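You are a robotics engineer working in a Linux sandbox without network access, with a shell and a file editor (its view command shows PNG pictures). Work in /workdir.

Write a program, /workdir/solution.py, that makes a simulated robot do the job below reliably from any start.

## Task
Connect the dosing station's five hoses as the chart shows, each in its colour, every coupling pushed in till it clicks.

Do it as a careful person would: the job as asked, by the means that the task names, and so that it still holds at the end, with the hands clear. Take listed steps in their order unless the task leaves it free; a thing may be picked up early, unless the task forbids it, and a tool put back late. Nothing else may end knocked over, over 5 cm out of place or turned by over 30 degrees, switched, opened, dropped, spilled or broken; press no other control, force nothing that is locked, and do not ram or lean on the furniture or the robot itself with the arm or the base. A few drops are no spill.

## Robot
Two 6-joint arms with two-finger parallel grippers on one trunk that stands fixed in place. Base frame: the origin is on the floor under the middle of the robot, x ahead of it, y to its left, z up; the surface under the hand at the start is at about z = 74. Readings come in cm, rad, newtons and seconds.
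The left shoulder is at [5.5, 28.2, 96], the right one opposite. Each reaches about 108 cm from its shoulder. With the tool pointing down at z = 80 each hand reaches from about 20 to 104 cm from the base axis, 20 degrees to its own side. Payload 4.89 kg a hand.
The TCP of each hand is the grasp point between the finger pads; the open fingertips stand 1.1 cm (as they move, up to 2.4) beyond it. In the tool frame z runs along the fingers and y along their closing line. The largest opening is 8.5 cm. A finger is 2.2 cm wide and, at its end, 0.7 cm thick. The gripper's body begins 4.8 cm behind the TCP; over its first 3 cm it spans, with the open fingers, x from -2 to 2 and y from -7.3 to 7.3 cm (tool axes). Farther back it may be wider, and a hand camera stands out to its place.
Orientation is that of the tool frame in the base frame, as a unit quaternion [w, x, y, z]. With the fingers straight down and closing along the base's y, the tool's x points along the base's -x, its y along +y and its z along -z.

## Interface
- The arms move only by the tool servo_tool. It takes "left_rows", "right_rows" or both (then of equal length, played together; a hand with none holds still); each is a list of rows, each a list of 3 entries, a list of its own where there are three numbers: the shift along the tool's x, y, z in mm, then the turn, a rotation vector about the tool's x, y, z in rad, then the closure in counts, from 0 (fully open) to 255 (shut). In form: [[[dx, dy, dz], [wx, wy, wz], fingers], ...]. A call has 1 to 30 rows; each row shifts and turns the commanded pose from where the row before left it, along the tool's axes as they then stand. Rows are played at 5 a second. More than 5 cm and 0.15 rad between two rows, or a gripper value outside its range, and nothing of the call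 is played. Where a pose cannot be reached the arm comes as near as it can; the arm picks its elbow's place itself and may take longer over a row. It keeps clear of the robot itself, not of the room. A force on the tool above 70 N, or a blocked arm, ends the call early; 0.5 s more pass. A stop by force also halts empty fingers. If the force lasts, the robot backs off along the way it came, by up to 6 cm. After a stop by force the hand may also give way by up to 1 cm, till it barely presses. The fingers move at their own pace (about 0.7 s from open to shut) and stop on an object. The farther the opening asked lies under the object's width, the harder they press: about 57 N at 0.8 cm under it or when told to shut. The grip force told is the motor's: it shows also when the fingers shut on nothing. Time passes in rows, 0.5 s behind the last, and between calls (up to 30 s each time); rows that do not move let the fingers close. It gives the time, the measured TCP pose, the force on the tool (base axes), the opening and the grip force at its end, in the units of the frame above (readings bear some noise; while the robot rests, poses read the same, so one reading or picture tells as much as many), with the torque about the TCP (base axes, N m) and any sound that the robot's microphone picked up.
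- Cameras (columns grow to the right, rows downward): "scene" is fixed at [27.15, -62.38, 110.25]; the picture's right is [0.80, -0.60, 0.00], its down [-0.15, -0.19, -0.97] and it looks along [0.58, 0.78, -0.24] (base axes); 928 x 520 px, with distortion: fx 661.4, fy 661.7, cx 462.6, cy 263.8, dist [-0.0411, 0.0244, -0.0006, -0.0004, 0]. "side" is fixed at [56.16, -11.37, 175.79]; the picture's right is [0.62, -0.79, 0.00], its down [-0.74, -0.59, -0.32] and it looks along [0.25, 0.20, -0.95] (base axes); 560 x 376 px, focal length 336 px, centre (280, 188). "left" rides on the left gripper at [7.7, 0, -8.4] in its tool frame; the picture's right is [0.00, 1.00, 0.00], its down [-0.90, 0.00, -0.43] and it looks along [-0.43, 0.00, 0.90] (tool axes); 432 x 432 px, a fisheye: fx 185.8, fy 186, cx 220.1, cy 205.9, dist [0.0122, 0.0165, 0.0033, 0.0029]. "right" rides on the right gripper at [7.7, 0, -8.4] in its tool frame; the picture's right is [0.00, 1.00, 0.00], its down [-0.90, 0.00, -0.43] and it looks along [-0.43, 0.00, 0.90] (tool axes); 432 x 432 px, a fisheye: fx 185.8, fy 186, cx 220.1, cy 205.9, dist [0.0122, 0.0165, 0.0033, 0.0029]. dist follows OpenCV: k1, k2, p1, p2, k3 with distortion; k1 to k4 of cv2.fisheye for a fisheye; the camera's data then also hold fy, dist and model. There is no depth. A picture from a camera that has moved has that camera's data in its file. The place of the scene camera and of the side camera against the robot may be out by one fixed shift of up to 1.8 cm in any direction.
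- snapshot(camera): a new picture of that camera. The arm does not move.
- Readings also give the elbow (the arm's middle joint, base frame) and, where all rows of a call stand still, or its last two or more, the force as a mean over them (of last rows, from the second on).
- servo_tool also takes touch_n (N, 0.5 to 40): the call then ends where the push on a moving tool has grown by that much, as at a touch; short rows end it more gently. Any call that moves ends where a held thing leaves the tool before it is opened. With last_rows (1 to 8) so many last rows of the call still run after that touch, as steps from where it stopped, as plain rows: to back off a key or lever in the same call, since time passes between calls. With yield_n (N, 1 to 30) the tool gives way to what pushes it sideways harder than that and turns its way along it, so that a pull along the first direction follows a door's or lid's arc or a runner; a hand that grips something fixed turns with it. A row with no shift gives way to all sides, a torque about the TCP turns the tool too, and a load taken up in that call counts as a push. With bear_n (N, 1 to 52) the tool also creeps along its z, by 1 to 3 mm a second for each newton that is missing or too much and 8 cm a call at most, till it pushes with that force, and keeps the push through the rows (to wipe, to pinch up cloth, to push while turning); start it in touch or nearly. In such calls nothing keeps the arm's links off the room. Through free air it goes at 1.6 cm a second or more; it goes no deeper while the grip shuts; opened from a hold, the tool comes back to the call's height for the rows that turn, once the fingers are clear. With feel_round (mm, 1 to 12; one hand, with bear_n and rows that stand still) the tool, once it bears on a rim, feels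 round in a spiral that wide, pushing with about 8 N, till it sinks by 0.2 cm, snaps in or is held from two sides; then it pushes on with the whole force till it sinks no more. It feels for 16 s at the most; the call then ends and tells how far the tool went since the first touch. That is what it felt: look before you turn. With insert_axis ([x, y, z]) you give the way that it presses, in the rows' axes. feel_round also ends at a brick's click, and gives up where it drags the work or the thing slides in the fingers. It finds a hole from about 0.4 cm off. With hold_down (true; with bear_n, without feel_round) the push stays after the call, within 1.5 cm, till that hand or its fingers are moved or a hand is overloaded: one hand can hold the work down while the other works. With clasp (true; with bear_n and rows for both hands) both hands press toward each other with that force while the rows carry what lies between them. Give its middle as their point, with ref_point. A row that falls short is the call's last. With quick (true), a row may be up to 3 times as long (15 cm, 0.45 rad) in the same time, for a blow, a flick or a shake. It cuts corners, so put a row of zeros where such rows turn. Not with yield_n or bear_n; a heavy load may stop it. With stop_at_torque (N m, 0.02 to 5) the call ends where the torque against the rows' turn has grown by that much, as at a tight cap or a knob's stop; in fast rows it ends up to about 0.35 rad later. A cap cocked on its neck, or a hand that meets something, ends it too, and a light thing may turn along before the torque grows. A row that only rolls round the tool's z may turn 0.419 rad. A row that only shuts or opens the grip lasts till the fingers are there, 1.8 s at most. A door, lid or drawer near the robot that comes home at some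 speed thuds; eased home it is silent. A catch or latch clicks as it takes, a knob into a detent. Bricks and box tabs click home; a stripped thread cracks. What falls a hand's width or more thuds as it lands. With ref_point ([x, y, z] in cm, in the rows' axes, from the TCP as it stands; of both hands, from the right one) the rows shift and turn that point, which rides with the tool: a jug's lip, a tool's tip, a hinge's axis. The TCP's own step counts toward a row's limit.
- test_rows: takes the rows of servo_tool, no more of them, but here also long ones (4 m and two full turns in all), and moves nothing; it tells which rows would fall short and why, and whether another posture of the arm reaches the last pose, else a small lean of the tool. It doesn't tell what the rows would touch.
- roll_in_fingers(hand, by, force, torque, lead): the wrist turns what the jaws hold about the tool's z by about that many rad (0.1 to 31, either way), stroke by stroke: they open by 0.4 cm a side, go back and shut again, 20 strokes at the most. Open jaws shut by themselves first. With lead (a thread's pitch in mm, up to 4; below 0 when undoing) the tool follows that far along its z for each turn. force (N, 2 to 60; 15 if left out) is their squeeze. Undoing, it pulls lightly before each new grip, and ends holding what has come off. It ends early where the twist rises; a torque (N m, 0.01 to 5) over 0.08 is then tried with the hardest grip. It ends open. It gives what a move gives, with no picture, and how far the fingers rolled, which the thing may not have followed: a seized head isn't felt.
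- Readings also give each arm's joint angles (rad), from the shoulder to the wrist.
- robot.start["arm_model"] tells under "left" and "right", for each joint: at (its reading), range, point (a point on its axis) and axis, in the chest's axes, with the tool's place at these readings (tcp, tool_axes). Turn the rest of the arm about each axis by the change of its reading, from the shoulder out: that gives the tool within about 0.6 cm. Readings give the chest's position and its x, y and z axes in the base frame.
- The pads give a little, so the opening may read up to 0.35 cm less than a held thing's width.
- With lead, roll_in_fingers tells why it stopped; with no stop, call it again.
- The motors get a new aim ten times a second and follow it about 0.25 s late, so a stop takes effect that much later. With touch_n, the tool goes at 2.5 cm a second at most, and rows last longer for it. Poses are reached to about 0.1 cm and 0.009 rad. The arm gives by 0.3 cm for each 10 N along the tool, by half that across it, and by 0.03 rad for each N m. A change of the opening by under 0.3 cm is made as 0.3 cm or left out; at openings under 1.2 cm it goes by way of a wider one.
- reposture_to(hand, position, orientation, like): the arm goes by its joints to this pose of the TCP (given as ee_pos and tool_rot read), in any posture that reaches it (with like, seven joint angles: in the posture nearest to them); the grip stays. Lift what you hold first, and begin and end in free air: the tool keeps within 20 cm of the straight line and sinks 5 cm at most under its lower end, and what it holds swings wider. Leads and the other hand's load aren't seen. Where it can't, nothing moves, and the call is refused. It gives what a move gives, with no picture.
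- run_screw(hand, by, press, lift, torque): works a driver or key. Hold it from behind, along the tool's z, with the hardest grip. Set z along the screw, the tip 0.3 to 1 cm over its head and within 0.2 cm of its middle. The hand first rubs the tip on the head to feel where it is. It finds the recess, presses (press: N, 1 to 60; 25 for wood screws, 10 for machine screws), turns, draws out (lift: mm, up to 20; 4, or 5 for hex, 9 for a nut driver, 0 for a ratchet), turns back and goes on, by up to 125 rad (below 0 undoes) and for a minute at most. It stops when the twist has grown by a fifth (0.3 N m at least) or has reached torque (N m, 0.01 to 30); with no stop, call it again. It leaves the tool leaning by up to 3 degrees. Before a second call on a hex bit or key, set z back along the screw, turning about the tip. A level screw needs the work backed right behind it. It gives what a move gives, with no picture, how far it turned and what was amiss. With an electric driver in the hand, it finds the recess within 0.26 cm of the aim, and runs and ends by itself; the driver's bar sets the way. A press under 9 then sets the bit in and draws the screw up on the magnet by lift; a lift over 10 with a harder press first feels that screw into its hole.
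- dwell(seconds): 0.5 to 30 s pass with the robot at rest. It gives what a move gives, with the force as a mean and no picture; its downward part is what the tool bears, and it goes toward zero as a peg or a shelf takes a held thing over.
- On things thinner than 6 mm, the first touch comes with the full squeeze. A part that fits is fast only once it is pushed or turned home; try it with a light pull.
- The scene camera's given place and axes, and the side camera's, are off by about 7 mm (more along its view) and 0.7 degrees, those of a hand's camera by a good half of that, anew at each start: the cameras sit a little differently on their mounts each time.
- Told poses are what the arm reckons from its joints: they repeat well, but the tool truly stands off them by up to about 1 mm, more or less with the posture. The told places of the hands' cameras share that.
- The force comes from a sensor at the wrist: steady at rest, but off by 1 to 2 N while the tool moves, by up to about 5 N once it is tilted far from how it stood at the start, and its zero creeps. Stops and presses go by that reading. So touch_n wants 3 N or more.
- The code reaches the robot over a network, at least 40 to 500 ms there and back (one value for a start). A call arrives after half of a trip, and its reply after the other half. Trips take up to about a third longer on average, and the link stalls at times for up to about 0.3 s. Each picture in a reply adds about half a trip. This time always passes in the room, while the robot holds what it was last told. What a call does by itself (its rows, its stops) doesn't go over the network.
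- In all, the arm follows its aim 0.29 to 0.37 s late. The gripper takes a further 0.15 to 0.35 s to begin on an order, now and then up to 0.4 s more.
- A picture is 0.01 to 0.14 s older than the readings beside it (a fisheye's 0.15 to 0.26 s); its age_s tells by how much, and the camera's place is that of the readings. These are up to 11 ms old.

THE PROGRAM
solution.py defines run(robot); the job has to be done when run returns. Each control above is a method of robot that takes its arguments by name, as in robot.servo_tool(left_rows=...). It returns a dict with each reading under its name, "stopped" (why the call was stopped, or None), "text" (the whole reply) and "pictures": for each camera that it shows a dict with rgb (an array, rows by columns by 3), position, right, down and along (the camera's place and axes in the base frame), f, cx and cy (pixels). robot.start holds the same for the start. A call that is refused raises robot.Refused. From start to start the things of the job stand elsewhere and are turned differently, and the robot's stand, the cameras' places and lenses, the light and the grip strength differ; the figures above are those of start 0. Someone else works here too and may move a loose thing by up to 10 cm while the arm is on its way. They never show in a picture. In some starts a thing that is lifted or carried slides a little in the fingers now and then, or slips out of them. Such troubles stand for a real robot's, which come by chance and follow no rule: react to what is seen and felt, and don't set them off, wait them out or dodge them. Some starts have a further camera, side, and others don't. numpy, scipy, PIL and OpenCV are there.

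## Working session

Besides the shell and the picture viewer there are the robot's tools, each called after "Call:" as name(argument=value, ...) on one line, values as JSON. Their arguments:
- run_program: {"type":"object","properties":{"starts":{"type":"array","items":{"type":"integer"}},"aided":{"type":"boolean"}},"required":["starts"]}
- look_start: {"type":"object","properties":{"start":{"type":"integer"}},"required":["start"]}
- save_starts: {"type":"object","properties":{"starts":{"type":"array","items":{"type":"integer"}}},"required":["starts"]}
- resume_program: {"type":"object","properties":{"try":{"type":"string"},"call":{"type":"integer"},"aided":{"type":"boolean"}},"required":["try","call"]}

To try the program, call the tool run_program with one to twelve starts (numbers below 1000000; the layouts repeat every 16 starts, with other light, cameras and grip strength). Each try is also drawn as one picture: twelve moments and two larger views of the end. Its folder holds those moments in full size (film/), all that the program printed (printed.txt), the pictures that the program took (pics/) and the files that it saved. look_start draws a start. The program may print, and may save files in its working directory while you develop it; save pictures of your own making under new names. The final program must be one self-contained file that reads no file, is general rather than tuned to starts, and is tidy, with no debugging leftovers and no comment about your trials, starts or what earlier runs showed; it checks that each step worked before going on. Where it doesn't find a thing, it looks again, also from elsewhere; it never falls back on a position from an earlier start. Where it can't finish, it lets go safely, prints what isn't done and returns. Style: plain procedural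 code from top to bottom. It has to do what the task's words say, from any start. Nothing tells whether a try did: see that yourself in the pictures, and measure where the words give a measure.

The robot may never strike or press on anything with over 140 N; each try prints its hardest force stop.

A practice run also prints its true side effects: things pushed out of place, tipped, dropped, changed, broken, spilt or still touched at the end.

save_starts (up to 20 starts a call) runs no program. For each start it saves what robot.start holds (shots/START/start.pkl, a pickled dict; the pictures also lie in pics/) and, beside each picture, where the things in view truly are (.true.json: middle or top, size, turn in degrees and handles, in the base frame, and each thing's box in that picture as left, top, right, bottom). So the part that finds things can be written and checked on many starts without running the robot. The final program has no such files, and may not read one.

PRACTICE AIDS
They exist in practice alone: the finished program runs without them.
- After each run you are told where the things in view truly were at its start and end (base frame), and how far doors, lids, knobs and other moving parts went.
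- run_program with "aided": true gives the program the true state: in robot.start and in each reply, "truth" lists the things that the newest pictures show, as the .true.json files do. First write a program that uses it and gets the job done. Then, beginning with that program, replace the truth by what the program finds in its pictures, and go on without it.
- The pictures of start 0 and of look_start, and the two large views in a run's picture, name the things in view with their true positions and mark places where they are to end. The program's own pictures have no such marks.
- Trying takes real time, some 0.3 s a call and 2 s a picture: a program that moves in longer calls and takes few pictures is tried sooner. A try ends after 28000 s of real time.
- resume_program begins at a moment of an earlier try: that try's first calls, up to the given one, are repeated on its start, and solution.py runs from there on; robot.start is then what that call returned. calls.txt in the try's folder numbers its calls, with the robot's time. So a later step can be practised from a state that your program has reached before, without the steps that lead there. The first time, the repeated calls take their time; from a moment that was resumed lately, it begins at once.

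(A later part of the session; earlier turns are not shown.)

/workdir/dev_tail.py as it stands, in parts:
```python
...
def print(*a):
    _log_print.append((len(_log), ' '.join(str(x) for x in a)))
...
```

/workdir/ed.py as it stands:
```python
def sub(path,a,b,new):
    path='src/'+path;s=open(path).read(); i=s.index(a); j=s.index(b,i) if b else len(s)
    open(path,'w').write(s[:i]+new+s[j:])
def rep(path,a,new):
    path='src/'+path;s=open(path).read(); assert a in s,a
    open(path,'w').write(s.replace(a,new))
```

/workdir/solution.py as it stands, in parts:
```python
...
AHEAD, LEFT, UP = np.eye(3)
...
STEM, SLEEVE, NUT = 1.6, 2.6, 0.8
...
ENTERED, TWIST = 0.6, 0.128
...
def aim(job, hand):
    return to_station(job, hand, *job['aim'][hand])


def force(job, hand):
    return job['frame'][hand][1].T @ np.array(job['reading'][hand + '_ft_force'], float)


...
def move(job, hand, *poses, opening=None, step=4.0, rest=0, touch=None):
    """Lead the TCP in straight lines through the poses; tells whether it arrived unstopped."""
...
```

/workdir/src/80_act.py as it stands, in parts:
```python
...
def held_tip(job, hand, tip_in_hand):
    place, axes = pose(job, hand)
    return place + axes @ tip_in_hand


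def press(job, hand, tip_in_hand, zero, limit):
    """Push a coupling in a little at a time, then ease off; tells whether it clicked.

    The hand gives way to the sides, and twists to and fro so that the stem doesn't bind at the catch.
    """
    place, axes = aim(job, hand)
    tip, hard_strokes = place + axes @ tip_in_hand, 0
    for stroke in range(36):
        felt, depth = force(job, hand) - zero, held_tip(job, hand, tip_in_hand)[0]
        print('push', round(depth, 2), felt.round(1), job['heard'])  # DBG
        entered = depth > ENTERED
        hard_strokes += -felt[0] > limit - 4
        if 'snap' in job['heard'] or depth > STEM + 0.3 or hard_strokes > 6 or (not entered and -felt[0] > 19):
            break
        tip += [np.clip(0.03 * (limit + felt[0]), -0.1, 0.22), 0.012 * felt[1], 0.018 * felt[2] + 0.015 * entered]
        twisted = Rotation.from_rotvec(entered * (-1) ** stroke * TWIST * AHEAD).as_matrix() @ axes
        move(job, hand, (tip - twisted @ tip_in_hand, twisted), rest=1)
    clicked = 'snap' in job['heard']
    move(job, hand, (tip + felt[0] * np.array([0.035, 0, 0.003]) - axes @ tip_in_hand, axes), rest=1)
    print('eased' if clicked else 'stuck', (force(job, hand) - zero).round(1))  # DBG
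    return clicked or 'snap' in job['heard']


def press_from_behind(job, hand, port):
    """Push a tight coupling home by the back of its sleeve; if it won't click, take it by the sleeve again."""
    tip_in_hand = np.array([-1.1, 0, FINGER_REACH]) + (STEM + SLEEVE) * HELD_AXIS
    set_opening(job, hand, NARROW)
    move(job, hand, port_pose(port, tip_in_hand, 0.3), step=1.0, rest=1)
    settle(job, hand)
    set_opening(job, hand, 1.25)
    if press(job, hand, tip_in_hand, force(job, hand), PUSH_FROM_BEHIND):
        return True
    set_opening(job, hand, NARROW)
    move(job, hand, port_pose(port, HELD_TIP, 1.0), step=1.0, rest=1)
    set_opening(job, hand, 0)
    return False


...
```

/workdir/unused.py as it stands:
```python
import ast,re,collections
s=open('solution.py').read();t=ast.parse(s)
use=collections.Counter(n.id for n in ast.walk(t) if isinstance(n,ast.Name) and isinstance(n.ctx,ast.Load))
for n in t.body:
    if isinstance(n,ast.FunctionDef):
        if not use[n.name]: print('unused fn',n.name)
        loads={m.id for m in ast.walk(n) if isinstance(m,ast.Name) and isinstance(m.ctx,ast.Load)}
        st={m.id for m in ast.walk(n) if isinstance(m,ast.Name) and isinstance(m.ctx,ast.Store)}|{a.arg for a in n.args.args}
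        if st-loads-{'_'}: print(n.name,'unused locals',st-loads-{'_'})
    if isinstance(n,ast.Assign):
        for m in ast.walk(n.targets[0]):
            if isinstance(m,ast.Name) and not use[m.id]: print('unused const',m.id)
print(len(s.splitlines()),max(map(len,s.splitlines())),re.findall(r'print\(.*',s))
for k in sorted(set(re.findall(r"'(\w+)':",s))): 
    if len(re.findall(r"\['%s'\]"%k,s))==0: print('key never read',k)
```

Call:
run_program(starts=[2000,2001,2002,2003,2004,2005,2006,2007,2008,2009,2010,2011])

```text
start 2000: the program ran to its end; ended at 837 s after 510 calls; force stops 0; side effects: none; picture: runs/020_start2000/film.png
truly, at the start (base frame, cm): blue hose middle [68.9, 25.6, 74.4]; blue coupling middle [77.4, 35.5, 74.9], turned -61.0 degrees; blue coupling middle [81.8, 27.7, 74.9], turned -61.0 degrees; pink hose middle [69.6, 12.1, 74.4]; pink coupling middle [78.1, 22.0, 74.9], turned -60.0 degrees; pink coupling middle [82.5, 14.2, 74.9], turned -61.0 degrees; blue hose middle [77.9, 7.9, 75.0]; blue coupling middle [85.9, -1.6, 74.9], turned -160.0 degrees; blue coupling middle [80.8, -4.7, 74.9], turned -149.0 degrees; pink hose middle [68.3, -11.8, 74.7]; pink coupling middle [80.2, -8.4, 74.9], turned -95.0 degrees; pink coupling middle [80.7, -13.3, 75.6], turned -78.0 degrees; green hose middle [73.6, -15.1, 74.4]; green coupling middle [86.4, -18.2, 74.9], turned -125.0 degrees; green coupling middle [80.6, -26.5, 74.9], turned -128.0 degrees
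truly, at the end (base frame, cm): blue hose middle [77.6, 24.7, 76.1]; blue coupling middle [89.0, 35.0, 78.0], turned -90.0 degrees; blue coupling middle [88.9, 14.5, 78.0], turned -90.0 degrees; pink hose middle [77.8, 13.8, 76.2]; pink coupling middle [89.0, 25.0, 78.0], turned -89.0 degrees; pink coupling middle [88.9, 2.5, 78.0], turned -91.0 degrees; blue hose middle [78.5, -3.9, 76.3]; blue coupling middle [89.0, 8.9, 78.0], turned -89.0 degrees; blue coupling middle [89.0, -17.0, 78.0], turned -91.0 degrees; pink hose middle [77.5, -12.7, 76.1]; pink coupling middle [89.0, -3.0, 78.0], turned -89.0 degrees; pink coupling middle [88.9, -22.5, 78.0], turned -90.0 degrees; green hose middle [77.5, -21.5, 76.2]; green coupling middle [88.9, -11.5, 78.0], turned -90.0 degrees; green coupling middle [89.0, -31.5, 78.0], turned -90.0 degrees
All five hoses are connected.

start 2001: the program ran to its end; ended at 791 s after 517 calls; force stops 0; side effects: none; picture: runs/020_start2001/film.png
truly, at the start (base frame, cm): blue hose middle [50.3, 24.5, 74.4]; blue coupling middle [62.3, 29.8, 74.9], turned -86.0 degrees; blue coupling middle [62.9, 20.8, 74.9], turned -86.0 degrees; pink hose middle [62.8, 15.3, 74.4]; pink coupling middle [74.6, 21.3, 74.9], turned -85.0 degrees; pink coupling middle [75.5, 12.3, 74.9], turned -85.0 degrees; blue hose middle [61.5, -5.2, 74.4]; blue coupling middle [73.7, -0.8, 74.9], turned -88.0 degrees; blue coupling middle [74.0, -9.8, 74.9], turned -88.0 degrees; pink hose middle [52.2, -14.2, 74.4]; pink coupling middle [64.9, -10.8, 74.9], turned -95.0 degrees; pink coupling middle [64.1, -19.8, 74.9], turned -95.0 degrees; green hose middle [53.5, -34.1, 74.4]; green coupling middle [65.7, -29.2, 74.9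], turned -88.0 degrees; green coupling middle [66.0, -38.2, 74.9], turned -88.0 degrees
truly, at the end (base frame, cm): blue hose middle [67.6, 19.7, 76.0]; blue coupling middle [79.0, 30.0, 78.0], turned -89.0 degrees; blue coupling middle [79.0, 9.5, 78.0], turned -90.0 degrees; pink hose middle [67.8, 8.6, 76.3]; pink coupling middle [79.0, 20.0, 78.0], turned -89.0 degrees; pink coupling middle [79.0, -2.5, 78.0], turned -91.0 degrees; blue hose middle [68.5, -8.7, 76.3]; blue coupling middle [79.0, 4.0, 78.0], turned -89.0 degrees; blue coupling middle [78.9, -22.0, 78.0], turned -91.0 degrees; pink hose middle [67.4, -17.8, 76.1]; pink coupling middle [78.9, -8.0, 78.0], turned -89.0 degrees; pink coupling middle [79.0, -27.5, 78.0], turned -90.0 degrees; green hose middle [67.5, -26.4, 76.3]; green coupling middle [79.0, -16.5, 78.0], turned -90.0 degrees; green coupling middle [79.0, -36.5, 78.0], turned -90.0 degrees
All five hoses are connected.

start 2002: the program ran to its end; ended at 995 s after 528 calls; force stops 0; side effects: none; picture: runs/020_start2002/film.png
truly, at the start (base frame, cm): blue hose middle [62.7, 25.1, 74.6]; blue coupling middle [68.4, 36.3, 74.9], turned -48.0 degrees; blue coupling middle [74.2, 31.6, 74.9], turned -44.0 degrees; pink hose middle [63.6, 18.1, 74.6]; pink coupling middle [76.2, 17.9, 74.9], turned -111.0 degrees; pink coupling middle [74.7, 11.8, 74.9], turned -101.0 degrees; blue hose middle [65.4, 6.5, 74.4]; blue coupling middle [78.5, 5.4, 74.9], turned -115.0 degrees; blue coupling middle [74.7, -2.7, 74.9], turned -115.0 degrees; pink hose middle [59.5, -15.6, 74.4]; pink coupling middle [68.6, -6.1, 74.9], turned -64.0 degrees; pink coupling middle [72.5, -14.2, 74.9], turned -64.0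 degrees; green hose middle [66.6, -30.2, 74.4]; green coupling middle [78.4, -24.5, 74.9], turned -84.0 degrees; green coupling middle [79.2, -33.5, 74.9], turned -84.0 degrees
truly, at the end (base frame, cm): blue hose middle [72.5, 24.7, 76.0]; blue coupling middle [83.9, 35.0, 78.0], turned -89.0 degrees; blue coupling middle [83.9, 14.5, 78.0], turned -90.0 degrees; pink hose middle [72.8, 13.8, 76.1]; pink coupling middle [83.9, 25.0, 78.0], turned -89.0 degrees; pink coupling middle [84.0, 2.5, 78.0], turned -91.0 degrees; blue hose middle [73.5, -4.0, 76.2]; blue coupling middle [83.9, 9.0, 78.0], turned -89.0 degrees; blue coupling middle [84.0, -17.0, 78.0], turned -91.0 degrees; pink hose middle [72.5, -12.8, 76.0]; pink coupling middle [83.9, -3.0, 78.0], turned -89.0 degrees; pink coupling middle [84.0, -22.5, 78.0], turned -90.0 degrees; green hose middle [72.5, -21.5, 76.3]; green coupling middle [84.0, -11.5, 78.0], turned -89.0 degrees; green coupling middle [84.0, -31.5, 78.0], turned -90.0 degrees
All five hoses are connected.

start 2003: the program ran to its end; ended at 998 s after 517 calls; force stops 0; side effects: none; picture: runs/020_start2003/film.png
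truly, at the start (base frame, cm): blue hose middle [68.7, 25.3, 74.4]; blue coupling middle [81.7, 24.8, 74.9], turned -113.0 degrees; blue coupling middle [78.3, 16.2, 74.9], turned -113.0 degrees; pink hose middle [72.7, 15.5, 74.6]; pink coupling middle [85.3, 17.8, 74.9], turned -101.0 degrees; pink coupling middle [84.1, 8.5, 74.9], turned -103.0 degrees; blue hose middle [68.5, -12.0, 74.6]; blue coupling middle [79.8, -5.6, 74.9], turned -80.0 degrees; blue coupling middle [81.4, -14.2, 74.9], turned -81.0 degrees; pink hose middle [61.4, -14.5, 74.4]; pink coupling middle [73.4, -9.3, 74.9], turned -86.0 degrees; pink coupling middle [74.0, -18.3, 74.9], turned -86.0 degrees; green hose middle [73.4, -36.1, 74.4]; green coupling middle [86.5, -36.2, 74.9], turned -111.0 degrees; green coupling middle [83.3, -44.7, 74.9], turned -111.0 degrees
truly, at the end (base frame, cm): blue hose middle [77.6, 14.7, 76.0]; blue coupling middle [88.9, 25.0, 78.0], turned -90.0 degrees; blue coupling middle [89.0, 4.5, 78.0], turned -91.0 degrees; pink hose middle [77.9, 3.8, 76.2]; pink coupling middle [89.0, 15.0, 78.0], turned -90.0 degrees; pink coupling middle [89.0, -7.5, 78.0], turned -90.0 degrees; blue hose middle [78.5, -13.9, 76.3]; blue coupling middle [89.0, -1.0, 78.0], turned -89.0 degrees; blue coupling middle [89.0, -27.0, 78.0], turned -91.0 degrees; pink hose middle [77.5, -22.7, 76.1]; pink coupling middle [89.0, -13.0, 78.0], turned -89.0 degrees; pink coupling middle [89.0, -32.5, 78.0], turned -90.0 degrees; green hose middle [77.5, -31.5, 76.3]; green coupling middle [89.0, -21.5, 78.0], turned -90.0 degrees; green coupling middle [89.0, -41.5, 78.0], turned -90.0 degrees
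All five hoses are connected.

start 2004: the program ran to its end; ended at 886 s after 525 calls; force stops 0; side effects: none; picture: runs/020_start2004/film.png
truly, at the start (base frame, cm): blue hose middle [56.8, 23.2, 74.5]; blue coupling middle [69.8, 22.0, 75.4], turned -116.0 degrees; blue coupling middle [65.6, 13.1, 74.9], turned -119.0 degrees; pink hose middle [67.9, 18.4, 74.4]; pink coupling middle [80.8, 16.2, 74.9], turned -120.0 degrees; pink coupling middle [76.3, 8.4, 74.9], turned -120.0 degrees; blue hose middle [66.3, 0.4, 74.4]; blue coupling middle [79.4, 0.9, 74.9], turned -108.0 degrees; blue coupling middle [76.6, -7.7, 74.9], turned -108.0 degrees; pink hose middle [57.7, -20.1, 74.6]; pink coupling middle [68.8, -13.3, 74.9], turned -77.0 degrees; pink coupling middle [70.3, -20.2, 74.9], turned -70.0 degrees; green hose middle [64.8, -29.6, 74.4]; green coupling middle [77.4, -32.8, 74.9], turned -124.0 degrees; green coupling middle [72.5, -40.3, 74.9], turned -125.0 degrees
truly, at the end (base frame, cm): blue hose middle [72.6, 19.8, 76.0]; blue coupling middle [84.0, 30.0, 78.0], turned -89.0 degrees; blue coupling middle [83.9, 9.5, 78.0], turned -91.0 degrees; pink hose middle [72.8, 8.8, 76.2]; pink coupling middle [83.9, 20.0, 78.0], turned -89.0 degrees; pink coupling middle [84.0, -2.5, 78.0], turned -91.0 degrees; blue hose middle [73.4, -8.9, 76.3]; blue coupling middle [84.0, 4.0, 78.0], turned -89.0 degrees; blue coupling middle [83.9, -22.0, 78.0], turned -91.0 degrees; pink hose middle [72.5, -17.8, 76.0]; pink coupling middle [84.0, -8.0, 78.0], turned -89.0 degrees; pink coupling middle [84.0, -27.5, 78.0], turned -90.0 degrees; green hose middle [72.5, -26.5, 76.3]; green coupling middle [84.0, -16.5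, 78.0], turned -89.0 degrees; green coupling middle [84.0, -36.5, 78.0], turned -90.0 degrees
All five hoses are connected.

start 2005: the program ran to its end; ended at 985 s after 532 calls; force stops 0; side effects: none; picture: runs/020_start2005/film.png
truly, at the start (base frame, cm): blue hose middle [62.7, 31.6, 74.6]; blue coupling middle [72.2, 39.7, 74.9], turned -70.0 degrees; blue coupling middle [75.6, 33.5, 74.9], turned -64.0 degrees; pink hose middle [58.0, 26.5, 74.5]; pink coupling middle [71.0, 25.4, 74.9], turned -116.0 degrees; pink coupling middle [67.1, 16.8, 74.9], turned -117.0 degrees; blue hose middle [60.1, 4.3, 74.4]; blue coupling middle [70.0, 9.7, 74.9], turned -65.0 degrees; blue coupling middle [73.8, 1.6, 74.9], turned -65.0 degrees; pink hose middle [53.5, -3.3, 74.4]; pink coupling middle [67.1, -1.6, 74.9], turned -100.0 degrees; pink coupling middle [63.8, -10.9, 74.9], turned -106.0 degrees; green hose middle [59.5, -15.5, 74.4]; green coupling middle [72.6, -15.9, 74.9], turned -112.0 degrees; green coupling middle [69.3, -24.3, 74.9], turned -112.0 degrees
truly, at the end (base frame, cm): blue hose middle [67.6, 29.8, 76.1]; blue coupling middle [79.0, 40.0, 78.0], turned -90.0 degrees; blue coupling middle [79.0, 19.5, 78.0], turned -90.0 degrees; pink hose middle [67.9, 18.7, 76.1]; pink coupling middle [78.9, 30.0, 78.0], turned -89.0 degrees; pink coupling middle [79.0, 7.5, 78.0], turned -91.0 degrees; blue hose middle [68.8, 2.3, 76.3]; blue coupling middle [79.0, 14.0, 78.0], turned -89.0 degrees; blue coupling middle [78.9, -12.0, 78.0], turned -91.0 degrees; pink hose middle [67.5, -7.7, 76.1]; pink coupling middle [79.0, 2.0, 78.0], turned -90.0 degrees; pink coupling middle [79.0, -17.5, 78.0], turned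 -90.0 degrees; green hose middle [67.5, -16.4, 76.4]; green coupling middle [79.0, -6.5, 78.0], turned -90.0 degrees; green coupling middle [79.0, -26.5, 78.0], turned -90.0 degrees
All five hoses are connected.

start 2006: the program ran to its end; ended at 1035 s after 551 calls; force stops 0; side effects: none; picture: runs/020_start2006/film.png
truly, at the start (base frame, cm): blue hose middle [58.7, 33.9, 74.5]; blue coupling middle [71.4, 30.0, 74.9], turned -127.0 degrees; blue coupling middle [65.5, 22.7, 74.9], turned -129.0 degrees; pink hose middle [67.4, 22.2, 74.4]; pink coupling middle [80.5, 21.2, 74.9], turned -114.0 degrees; pink coupling middle [76.8, 13.0, 74.9], turned -114.0 degrees; blue hose middle [67.0, -7.3, 74.4]; blue coupling middle [77.1, 1.5, 74.9], turned -68.0 degrees; blue coupling middle [79.9, -7.1, 74.9], turned -68.0 degrees; pink hose middle [60.0, -15.5, 74.8]; pink coupling middle [72.1, -18.8, 74.9], turned -125.0 degrees; pink coupling middle [69.4, -24.0, 74.9], turned -114.0 degrees; green hose middle [68.0, -25.3, 74.4]; green coupling middle [81.1, -24.6, 74.9], turned -108.0 degrees; green coupling middle [78.6, -33.3, 74.9], turned -107.0 degrees
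truly, at the end (base frame, cm): blue hose middle [72.6, 19.7, 76.0]; blue coupling middle [84.0, 30.0, 78.0], turned -89.0 degrees; blue coupling middle [84.0, 9.5, 78.0], turned -91.0 degrees; pink hose middle [72.9, 8.9, 76.1]; pink coupling middle [84.0, 20.0, 78.0], turned -90.0 degrees; pink coupling middle [84.0, -2.5, 78.0], turned -91.0 degrees; blue hose middle [73.6, -8.9, 76.2]; blue coupling middle [84.0, 4.0, 78.0], turned -89.0 degrees; blue coupling middle [84.0, -22.0, 78.0], turned -90.0 degrees; pink hose middle [72.4, -17.7, 76.1]; pink coupling middle [84.0, -8.0, 78.0], turned -89.0 degrees; pink coupling middle [83.8, -27.5, 78.0], turned -91.0 degrees; green hose middle [72.5, -26.5, 76.3]; green coupling middle [84.0, -16.5, 78.0], turned -89.0 degrees; green coupling middle [83.9, -36.5, 78.0], turned -90.0 degrees
All five hoses are connected.

start 2007: the program ran to its end; ended at 928 s after 507 calls; force stops 0; side effects: none; picture: runs/020_start2007/film.png
truly, at the start (base frame, cm): blue hose middle [65.2, 35.8, 74.6]; blue coupling middle [78.0, 35.4, 74.9], turned -114.0 degrees; blue coupling middle [74.9, 26.6, 74.9], turned -114.0 degrees; pink hose middle [73.8, 38.4, 74.4]; pink coupling middle [87.1, 37.7, 74.9], turned -112.0 degrees; pink coupling middle [83.1, 29.5, 74.9], turned -112.0 degrees; blue hose middle [71.2, 12.9, 74.6]; blue coupling middle [82.2, 19.6, 74.9], turned -79.0 degrees; blue coupling middle [84.2, 11.6, 74.9], turned -76.0 degrees; pink hose middle [63.0, 6.9, 74.4]; pink coupling middle [75.5, 10.8, 74.9], turned -92.0 degrees; pink coupling middle [75.1, 1.9, 74.9], turned -93.0 degrees; green hose middle [68.8, -13.1, 74.4]; green coupling middle [81.9, -14.4, 74.9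], turned -115.0 degrees; green coupling middle [78.0, -22.5, 74.9], turned -115.0 degrees
truly, at the end (base frame, cm): blue hose middle [77.5, 34.8, 76.1]; blue coupling middle [88.9, 45.0, 78.0], turned -89.0 degrees; blue coupling middle [88.9, 24.5, 78.0], turned -91.0 degrees; pink hose middle [77.8, 23.7, 76.2]; pink coupling middle [88.9, 35.0, 78.0], turned -89.0 degrees; pink coupling middle [89.0, 12.5, 78.0], turned -91.0 degrees; blue hose middle [78.4, 6.0, 76.2]; blue coupling middle [88.9, 18.9, 78.0], turned -89.0 degrees; blue coupling middle [88.9, -7.0, 78.0], turned -91.0 degrees; pink hose middle [77.5, -2.7, 76.1]; pink coupling middle [89.0, 7.0, 78.0], turned -89.0 degrees; pink coupling middle [89.0, -12.5, 78.0], turned -90.0 degrees; green hose middle [77.5, -11.4, 76.2]; green coupling middle [89.0, -1.5, 78.0], turned -89.0 degrees; green coupling middle [88.9, -21.5, 78.0], turned -90.0 degrees; book middle [38.0, -80.0, 83.5], turned -83.0 degrees
All five hoses are connected.

start 2008: the program ran to its end; ended at 1030 s after 513 calls; force stops 0; side effects: none; picture: runs/020_start2008/film.png
truly, at the start (base frame, cm): blue hose middle [54.2, 44.8, 74.4]; blue coupling middle [67.1, 46.8, 74.9], turned -101.0 degrees; blue coupling middle [65.4, 37.9, 74.9], turned -101.0 degrees; pink hose middle [54.9, 17.3, 74.7]; pink coupling middle [67.4, 21.9, 74.9], turned -90.0 degrees; pink coupling middle [67.0, 11.9, 74.9], turned -94.0 degrees; blue hose middle [60.9, 17.1, 74.4]; blue coupling middle [70.5, 26.1, 74.9], turned -66.0 degrees; blue coupling middle [74.0, 17.8, 74.9], turned -68.0 degrees; pink hose middle [61.5, 8.7, 74.9]; pink coupling middle [73.0, 12.9, 74.9], turned -84.0 degrees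; pink coupling middle [73.8, 3.9, 74.9], turned -84.0 degrees; green hose middle [49.3, -19.3, 74.4]; green coupling middle [60.2, -12.0, 74.9], turned -77.0 degrees; green coupling middle [62.3, -20.8, 74.9], turned -76.0 degrees
truly, at the end (base frame, cm): blue hose middle [67.6, 34.8, 76.0]; blue coupling middle [79.0, 45.0, 78.0], turned -90.0 degrees; blue coupling middle [79.0, 24.5, 78.0], turned -90.0 degrees; pink hose middle [67.9, 23.8, 76.1]; pink coupling middle [79.0, 35.0, 78.0], turned -90.0 degrees; pink coupling middle [79.0, 12.5, 78.0], turned -91.0 degrees; blue hose middle [68.5, 6.0, 76.2]; blue coupling middle [79.0, 19.0, 78.0], turned -89.0 degrees; blue coupling middle [79.0, -7.0, 78.0], turned -91.0 degrees; pink hose middle [67.9, -1.5, 76.1]; pink coupling middle [79.0, 7.0, 78.0], turned -89.0 degrees; pink coupling middle [79.0, -12.5, 78.0], turned -90.0 degrees; green hose middle [67.5, -11.4, 76.2]; green coupling middle [79.0, -1.5, 78.0], turned -90.0 degrees; green coupling middle [79.0, -21.5, 78.0], turned -90.0 degrees
All five hoses are connected.

start 2009: the program ran to its end; ended at 927 s after 528 calls; force stops 0; side effects: none; picture: runs/020_start2009/film.png
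truly, at the start (base frame, cm): blue hose middle [56.3, 33.2, 74.6]; blue coupling middle [66.6, 41.4, 74.9], turned -71.0 degrees; blue coupling middle [69.4, 32.3, 74.9], turned -73.0 degrees; pink hose middle [62.9, 27.7, 74.4]; pink coupling middle [75.7, 25.0, 74.9], turned -123.0 degrees; pink coupling middle [71.0, 17.2, 74.9], turned -121.0 degrees; blue hose middle [61.8, 9.9, 74.4]; blue coupling middle [74.9, 10.4, 74.9], turned -108.0 degrees; blue coupling middle [72.1, 1.8, 74.9], turned -108.0 degrees; pink hose middle [57.8, -11.7, 74.4]; pink coupling middle [67.6, -2.9, 74.9], turned -68.0 degrees; pink coupling middle [70.9, -11.3, 74.9], turned -68.0 degrees; green hose middle [61.0, -25.7, 74.4]; green coupling middle [72.6, -19.5, 74.9], turned -82.0 degrees; green coupling middle [73.8, -28.4, 74.9], turned -82.0 degrees
truly, at the end (base frame, cm): blue hose middle [67.6, 29.7, 76.1]; blue coupling middle [79.0, 40.0, 78.0], turned -90.0 degrees; blue coupling middle [79.0, 19.5, 78.0], turned -90.0 degrees; pink hose middle [67.9, 18.8, 76.2]; pink coupling middle [79.0, 30.0, 78.0], turned -90.0 degrees; pink coupling middle [79.0, 7.5, 78.0], turned -91.0 degrees; blue hose middle [68.4, 1.0, 76.3]; blue coupling middle [78.9, 13.9, 78.0], turned -89.0 degrees; blue coupling middle [78.9, -12.0, 78.0], turned -91.0 degrees; pink hose middle [67.4, -7.7, 76.1]; pink coupling middle [78.9, 2.0, 78.0], turned -89.0 degrees; pink coupling middle [78.9, -17.5, 78.0], turned -91.0 degrees; green hose middle [67.4, -16.5, 76.3]; green coupling middle [79.0, -6.5, 78.0], turned -89.0 degrees; green coupling middle [78.9, -26.5, 78.0], turned -91.0 degrees
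All five hoses are connected.

start 2010: the program ran to its end; ended at 1183 s after 681 calls; force stops 0; side effects: none; picture: runs/020_start2010/film.png
truly, at the start (base frame, cm): blue hose middle [54.1, 41.8, 74.4]; blue coupling middle [66.5, 46.1, 74.9], turned -91.0 degrees; blue coupling middle [66.3, 37.1, 74.9], turned -91.0 degrees; pink hose middle [59.9, 17.9, 74.6]; pink coupling middle [72.3, 21.4, 74.9], turned -94.0 degrees; pink coupling middle [72.2, 14.3, 74.9], turned -87.0 degrees; blue hose middle [60.4, 12.4, 74.7]; blue coupling middle [72.7, 17.4, 74.9], turned -98.0 degrees; blue coupling middle [71.4, 8.5, 74.9], turned -97.0 degrees; pink hose middle [51.5, 6.0, 74.7]; pink coupling middle [64.3, 9.0, 74.9], turned -96.0 degrees; pink coupling middle [63.2, 0.2, 74.9], turned -97.0 degrees; green hose middle [61.2, -15.6, 74.4]; green coupling middle [73.5, -11.0, 74.9], turned -89.0 degrees; green coupling middle [73.6, -20.0, 74.9], turned -89.0 degrees
truly, at the end (base frame, cm): blue hose middle [67.6, 34.8, 76.0]; blue coupling middle [78.9, 45.0, 78.0], turned -89.0 degrees; blue coupling middle [78.9, 24.5, 78.0], turned -90.0 degrees; pink hose middle [67.8, 23.8, 76.2]; pink coupling middle [79.0, 35.0, 78.0], turned -89.0 degrees; pink coupling middle [78.9, 12.5, 78.0], turned -91.0 degrees; blue hose middle [69.3, 4.8, 76.5]; blue coupling middle [78.9, 19.0, 78.0], turned -89.0 degrees; blue coupling middle [79.0, -7.0, 78.0], turned -91.0 degrees; pink hose middle [67.5, -2.7, 76.1]; pink coupling middle [79.0, 7.0, 78.0], turned -89.0 degrees; pink coupling middle [79.0, -12.5, 78.0], turned -91.0 degrees; green hose middle [67.5, -11.3, 76.2]; green coupling middle [79.0, -1.5, 78.0], turned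 -90.0 degrees; green coupling middle [79.0, -21.5, 78.0], turned -90.0 degrees
All five hoses are connected.

start 2011: the program ran to its end; ended at 1025 s after 528 calls; force stops 0; side effects: none; picture: runs/020_start2011/film.png
truly, at the start (base frame, cm): blue hose middle [64.2, 32.0, 74.5]; blue coupling middle [77.1, 29.6, 74.9], turned -121.0 degrees; blue coupling middle [72.6, 22.1, 74.9], turned -119.0 degrees; pink hose middle [72.2, 20.0, 74.4]; pink coupling middle [84.3, 24.9, 74.9], turned -88.0 degrees; pink coupling middle [84.7, 15.9, 74.9], turned -88.0 degrees; blue hose middle [67.5, 9.7, 74.4]; blue coupling middle [80.7, 10.1, 74.9], turned -108.0 degrees; blue coupling middle [77.9, 1.6, 74.9], turned -108.0 degrees; pink hose middle [67.6, -13.1, 74.4]; pink coupling middle [76.7, -3.7, 74.9], turned -64.0 degrees; pink coupling middle [80.6, -11.8, 74.9], turned -64.0 degrees; green hose middle [73.0, -26.2, 74.4]; green coupling middle [85.4, -21.7, 74.9], turned -90.0 degrees; green coupling middle [85.3, -30.7, 74.9], turned -90.0 degrees
truly, at the end (base frame, cm): blue hose middle [77.6, 29.7, 76.1]; blue coupling middle [89.0, 40.0, 78.0], turned -90.0 degrees; blue coupling middle [89.0, 19.5, 78.0], turned -90.0 degrees; pink hose middle [77.8, 18.8, 76.2]; pink coupling middle [88.9, 30.0, 78.0], turned -89.0 degrees; pink coupling middle [89.0, 7.5, 78.0], turned -91.0 degrees; blue hose middle [78.5, 1.1, 76.3]; blue coupling middle [89.0, 14.0, 78.0], turned -90.0 degrees; blue coupling middle [89.0, -12.0, 78.0], turned -91.0 degrees; pink hose middle [77.5, -7.8, 76.1]; pink coupling middle [89.0, 2.0, 78.0], turned -90.0 degrees; pink coupling middle [89.0, -17.5, 78.0], turned -90.0 degrees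; green hose middle [77.5, -16.4, 76.3]; green coupling middle [89.0, -6.5, 78.0], turned -90.0 degrees; green coupling middle [89.0, -26.5, 78.0], turned -90.0 degrees
All five hoses are connected.
```

```bash
cd /workdir; head -c 600 runs/020_start2006/calls.txt; echo; grep -c . runs/020_start2006/calls.txt; grep -h -A1 "snap" runs/017*/trace.txt | grep -v '^--' | paste - - | awk '{print}' | sed 's/[][]/ /g' | awk '{print $3,$4,$11}' | sort -n | awk 'NR<=14||NR%12==0' 
```

```text
1 2.0 s servo_tool
2 4.6 s servo_tool
3 4.9 s snapshot
4 7.8 s servo_tool
5 8.1 s snapshot
6 10.8 s servo_tool
7 11.1 s snapshot
8 13.8 s servo_tool
9 14.1 s snapshot
10 16.8 s servo_tool
11 17.1 s snapshot
12 19.8 s servo_tool
13 20.1 s snapshot
14 24.7 s servo_tool
15 28.0 s servo_tool
16 28.3 s snapshot
17 31.0 s servo_tool
18 31.3 s snapshot
19 34.0 s servo_tool
20 34.3 s snapshot
21 37.0 s servo_tool
22 37.3 s snapshot
23 40.0 s servo_tool
24 40.3 s snapshot
25 43.8 s servo_tool
26 44.1 s snapshot
27 48.1 s servo_tool
28 48.4 s snapshot
29 51.1 s servo_tool
30 51.5 s snapshot
31 53.6 s se
551
1.27 -17.2 -0.5
1.27 -21.1 1.4
1.3 -17.1 1.4
1.33 -16.9 -1.3
1.35 -17.5 4.6
1.36 -17.4 2.3
1.36 -18.1 0.6
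1.36 -20.5 2.4
1.37 -16.1 4.5
1.37 -18.4 -1.2
1.38 -20.5 2.
1.38 -21.1 3.8
1.38 -22. 2.2
1.39 -18.5 4.6
1.45 -12. -0.8
1.47 -21. 3.7
1.49 -17.9 3.1
1.51 -20.8 0.6
1.54 -16.7 3.9
1.55 -18.5 2.4
1.57 -19.6 -0.5
1.61 -21.7 1.5
1.85 -17.1 3.4
```

View /workdir/runs/020_start2006/film.png

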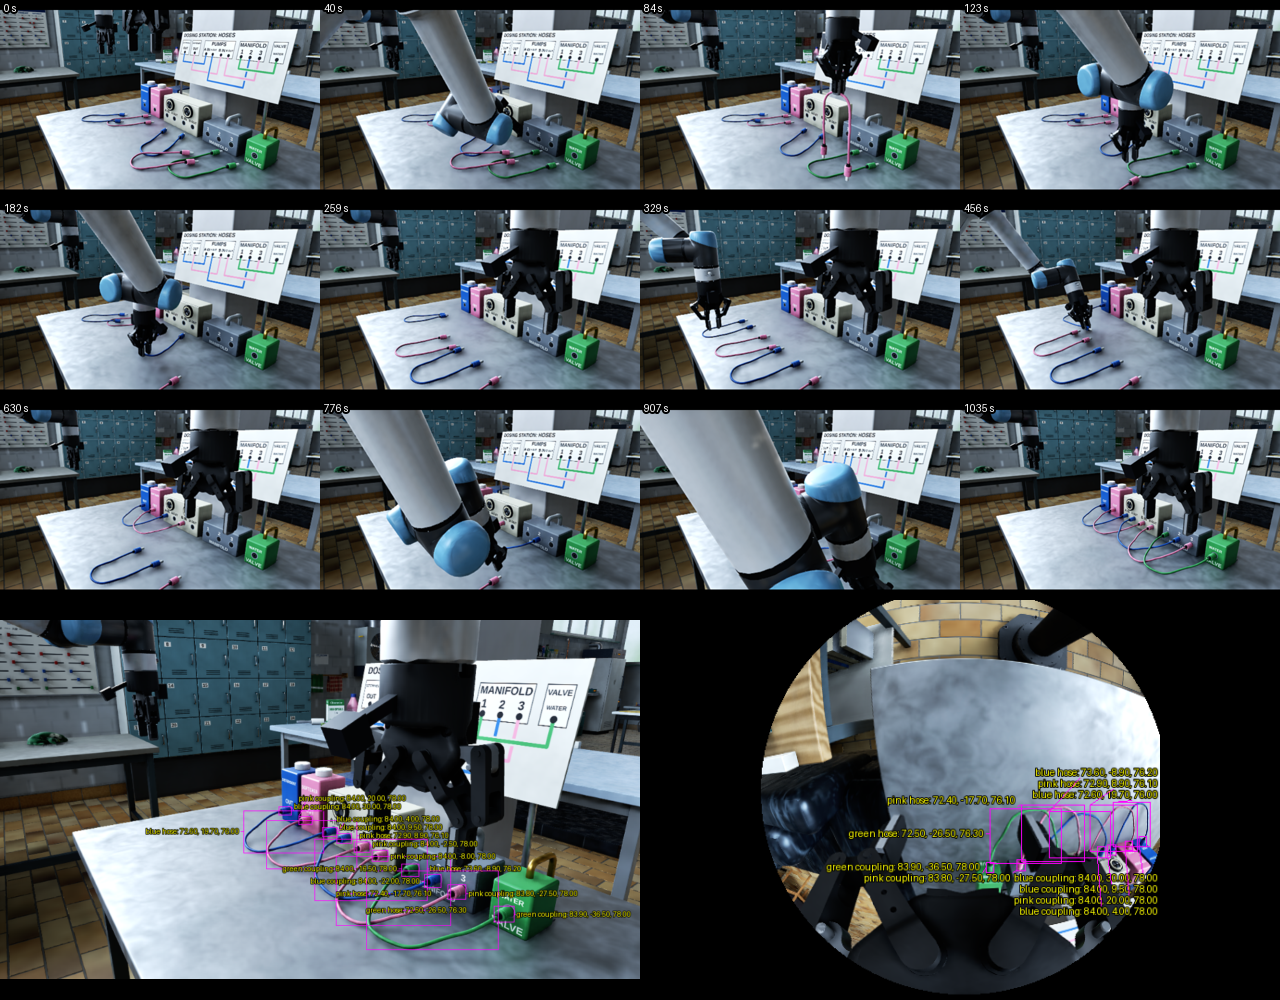

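```bash
cd /workdir && python3 - <<'E'
from ed import *
sub('80_act.py','def press(job','def press_from_behind','''def press(job, hand, tip_in_hand, zero, limit):
    """Push a coupling in by short strokes, and by one more once it clicks, then ease off; tells whether it clicked.

    The hand gives way to the sides, and twists to and fro so that the stem doesn't bind at the catch.
    """
    place, axes = aim(job, hand)
    tip, hard_strokes, clicked = place + axes @ tip_in_hand, 0, False
    for stroke in itertools.count():
        felt, depth = force(job, hand) - zero, held_tip(job, hand, tip_in_hand)[0]
        print('push', round(depth, 2), felt.round(1), job['heard'])  # DBG
        entered, seated, clicked = depth > ENTERED, clicked, clicked or 'snap' in job['heard']
        hard_strokes += -felt[0] > limit - 4
        if seated or depth > STEM + 0.3 or hard_strokes > 6 or stroke > 35 or (not entered and -felt[0] > 19):
            break
        tip += [np.clip(0.03 * (limit + felt[0]), -0.1, 0.22), 0.012 * felt[1], 0.018 * felt[2] + 0.015 * entered]
        twisted = Rotation.from_rotvec(entered * (-1) ** stroke * TWIST * AHEAD).as_matrix() @ axes
        move(job, hand, (tip - twisted @ tip_in_hand, twisted), rest=1)
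    move(job, hand, (tip + felt[0] * np.array([0.033, 0, 0.003]) - axes @ tip_in_hand, axes), rest=1)
    print('eased' if clicked else 'stuck', (force(job, hand) - zero).round(1))  # DBG
    return clicked or 'snap' in job['heard']


''')
E
python3 build.py && python3 unused.py && cp solution.py clean_v4.py && md5sum solution.py; python3 -c "
print([n%16 for n in [31004,47213,58222,69999,80000,91010,102020,213014,324009,435002,546008,657007]])"
```

```text
unused fn run
1253 120 ["print('The station or its chart could not be made out.')", "print('Not connected: ' + ', '.join(left) if left else 'All five hoses are connected.')"]
key never read _rows
key never read left
key never read touch_n
ced2a5f6761256dbc3f7baaa907eeb55  solution.py
[12, 13, 14, 15, 0, 2, 4, 6, 9, 10, 8, 15]
```

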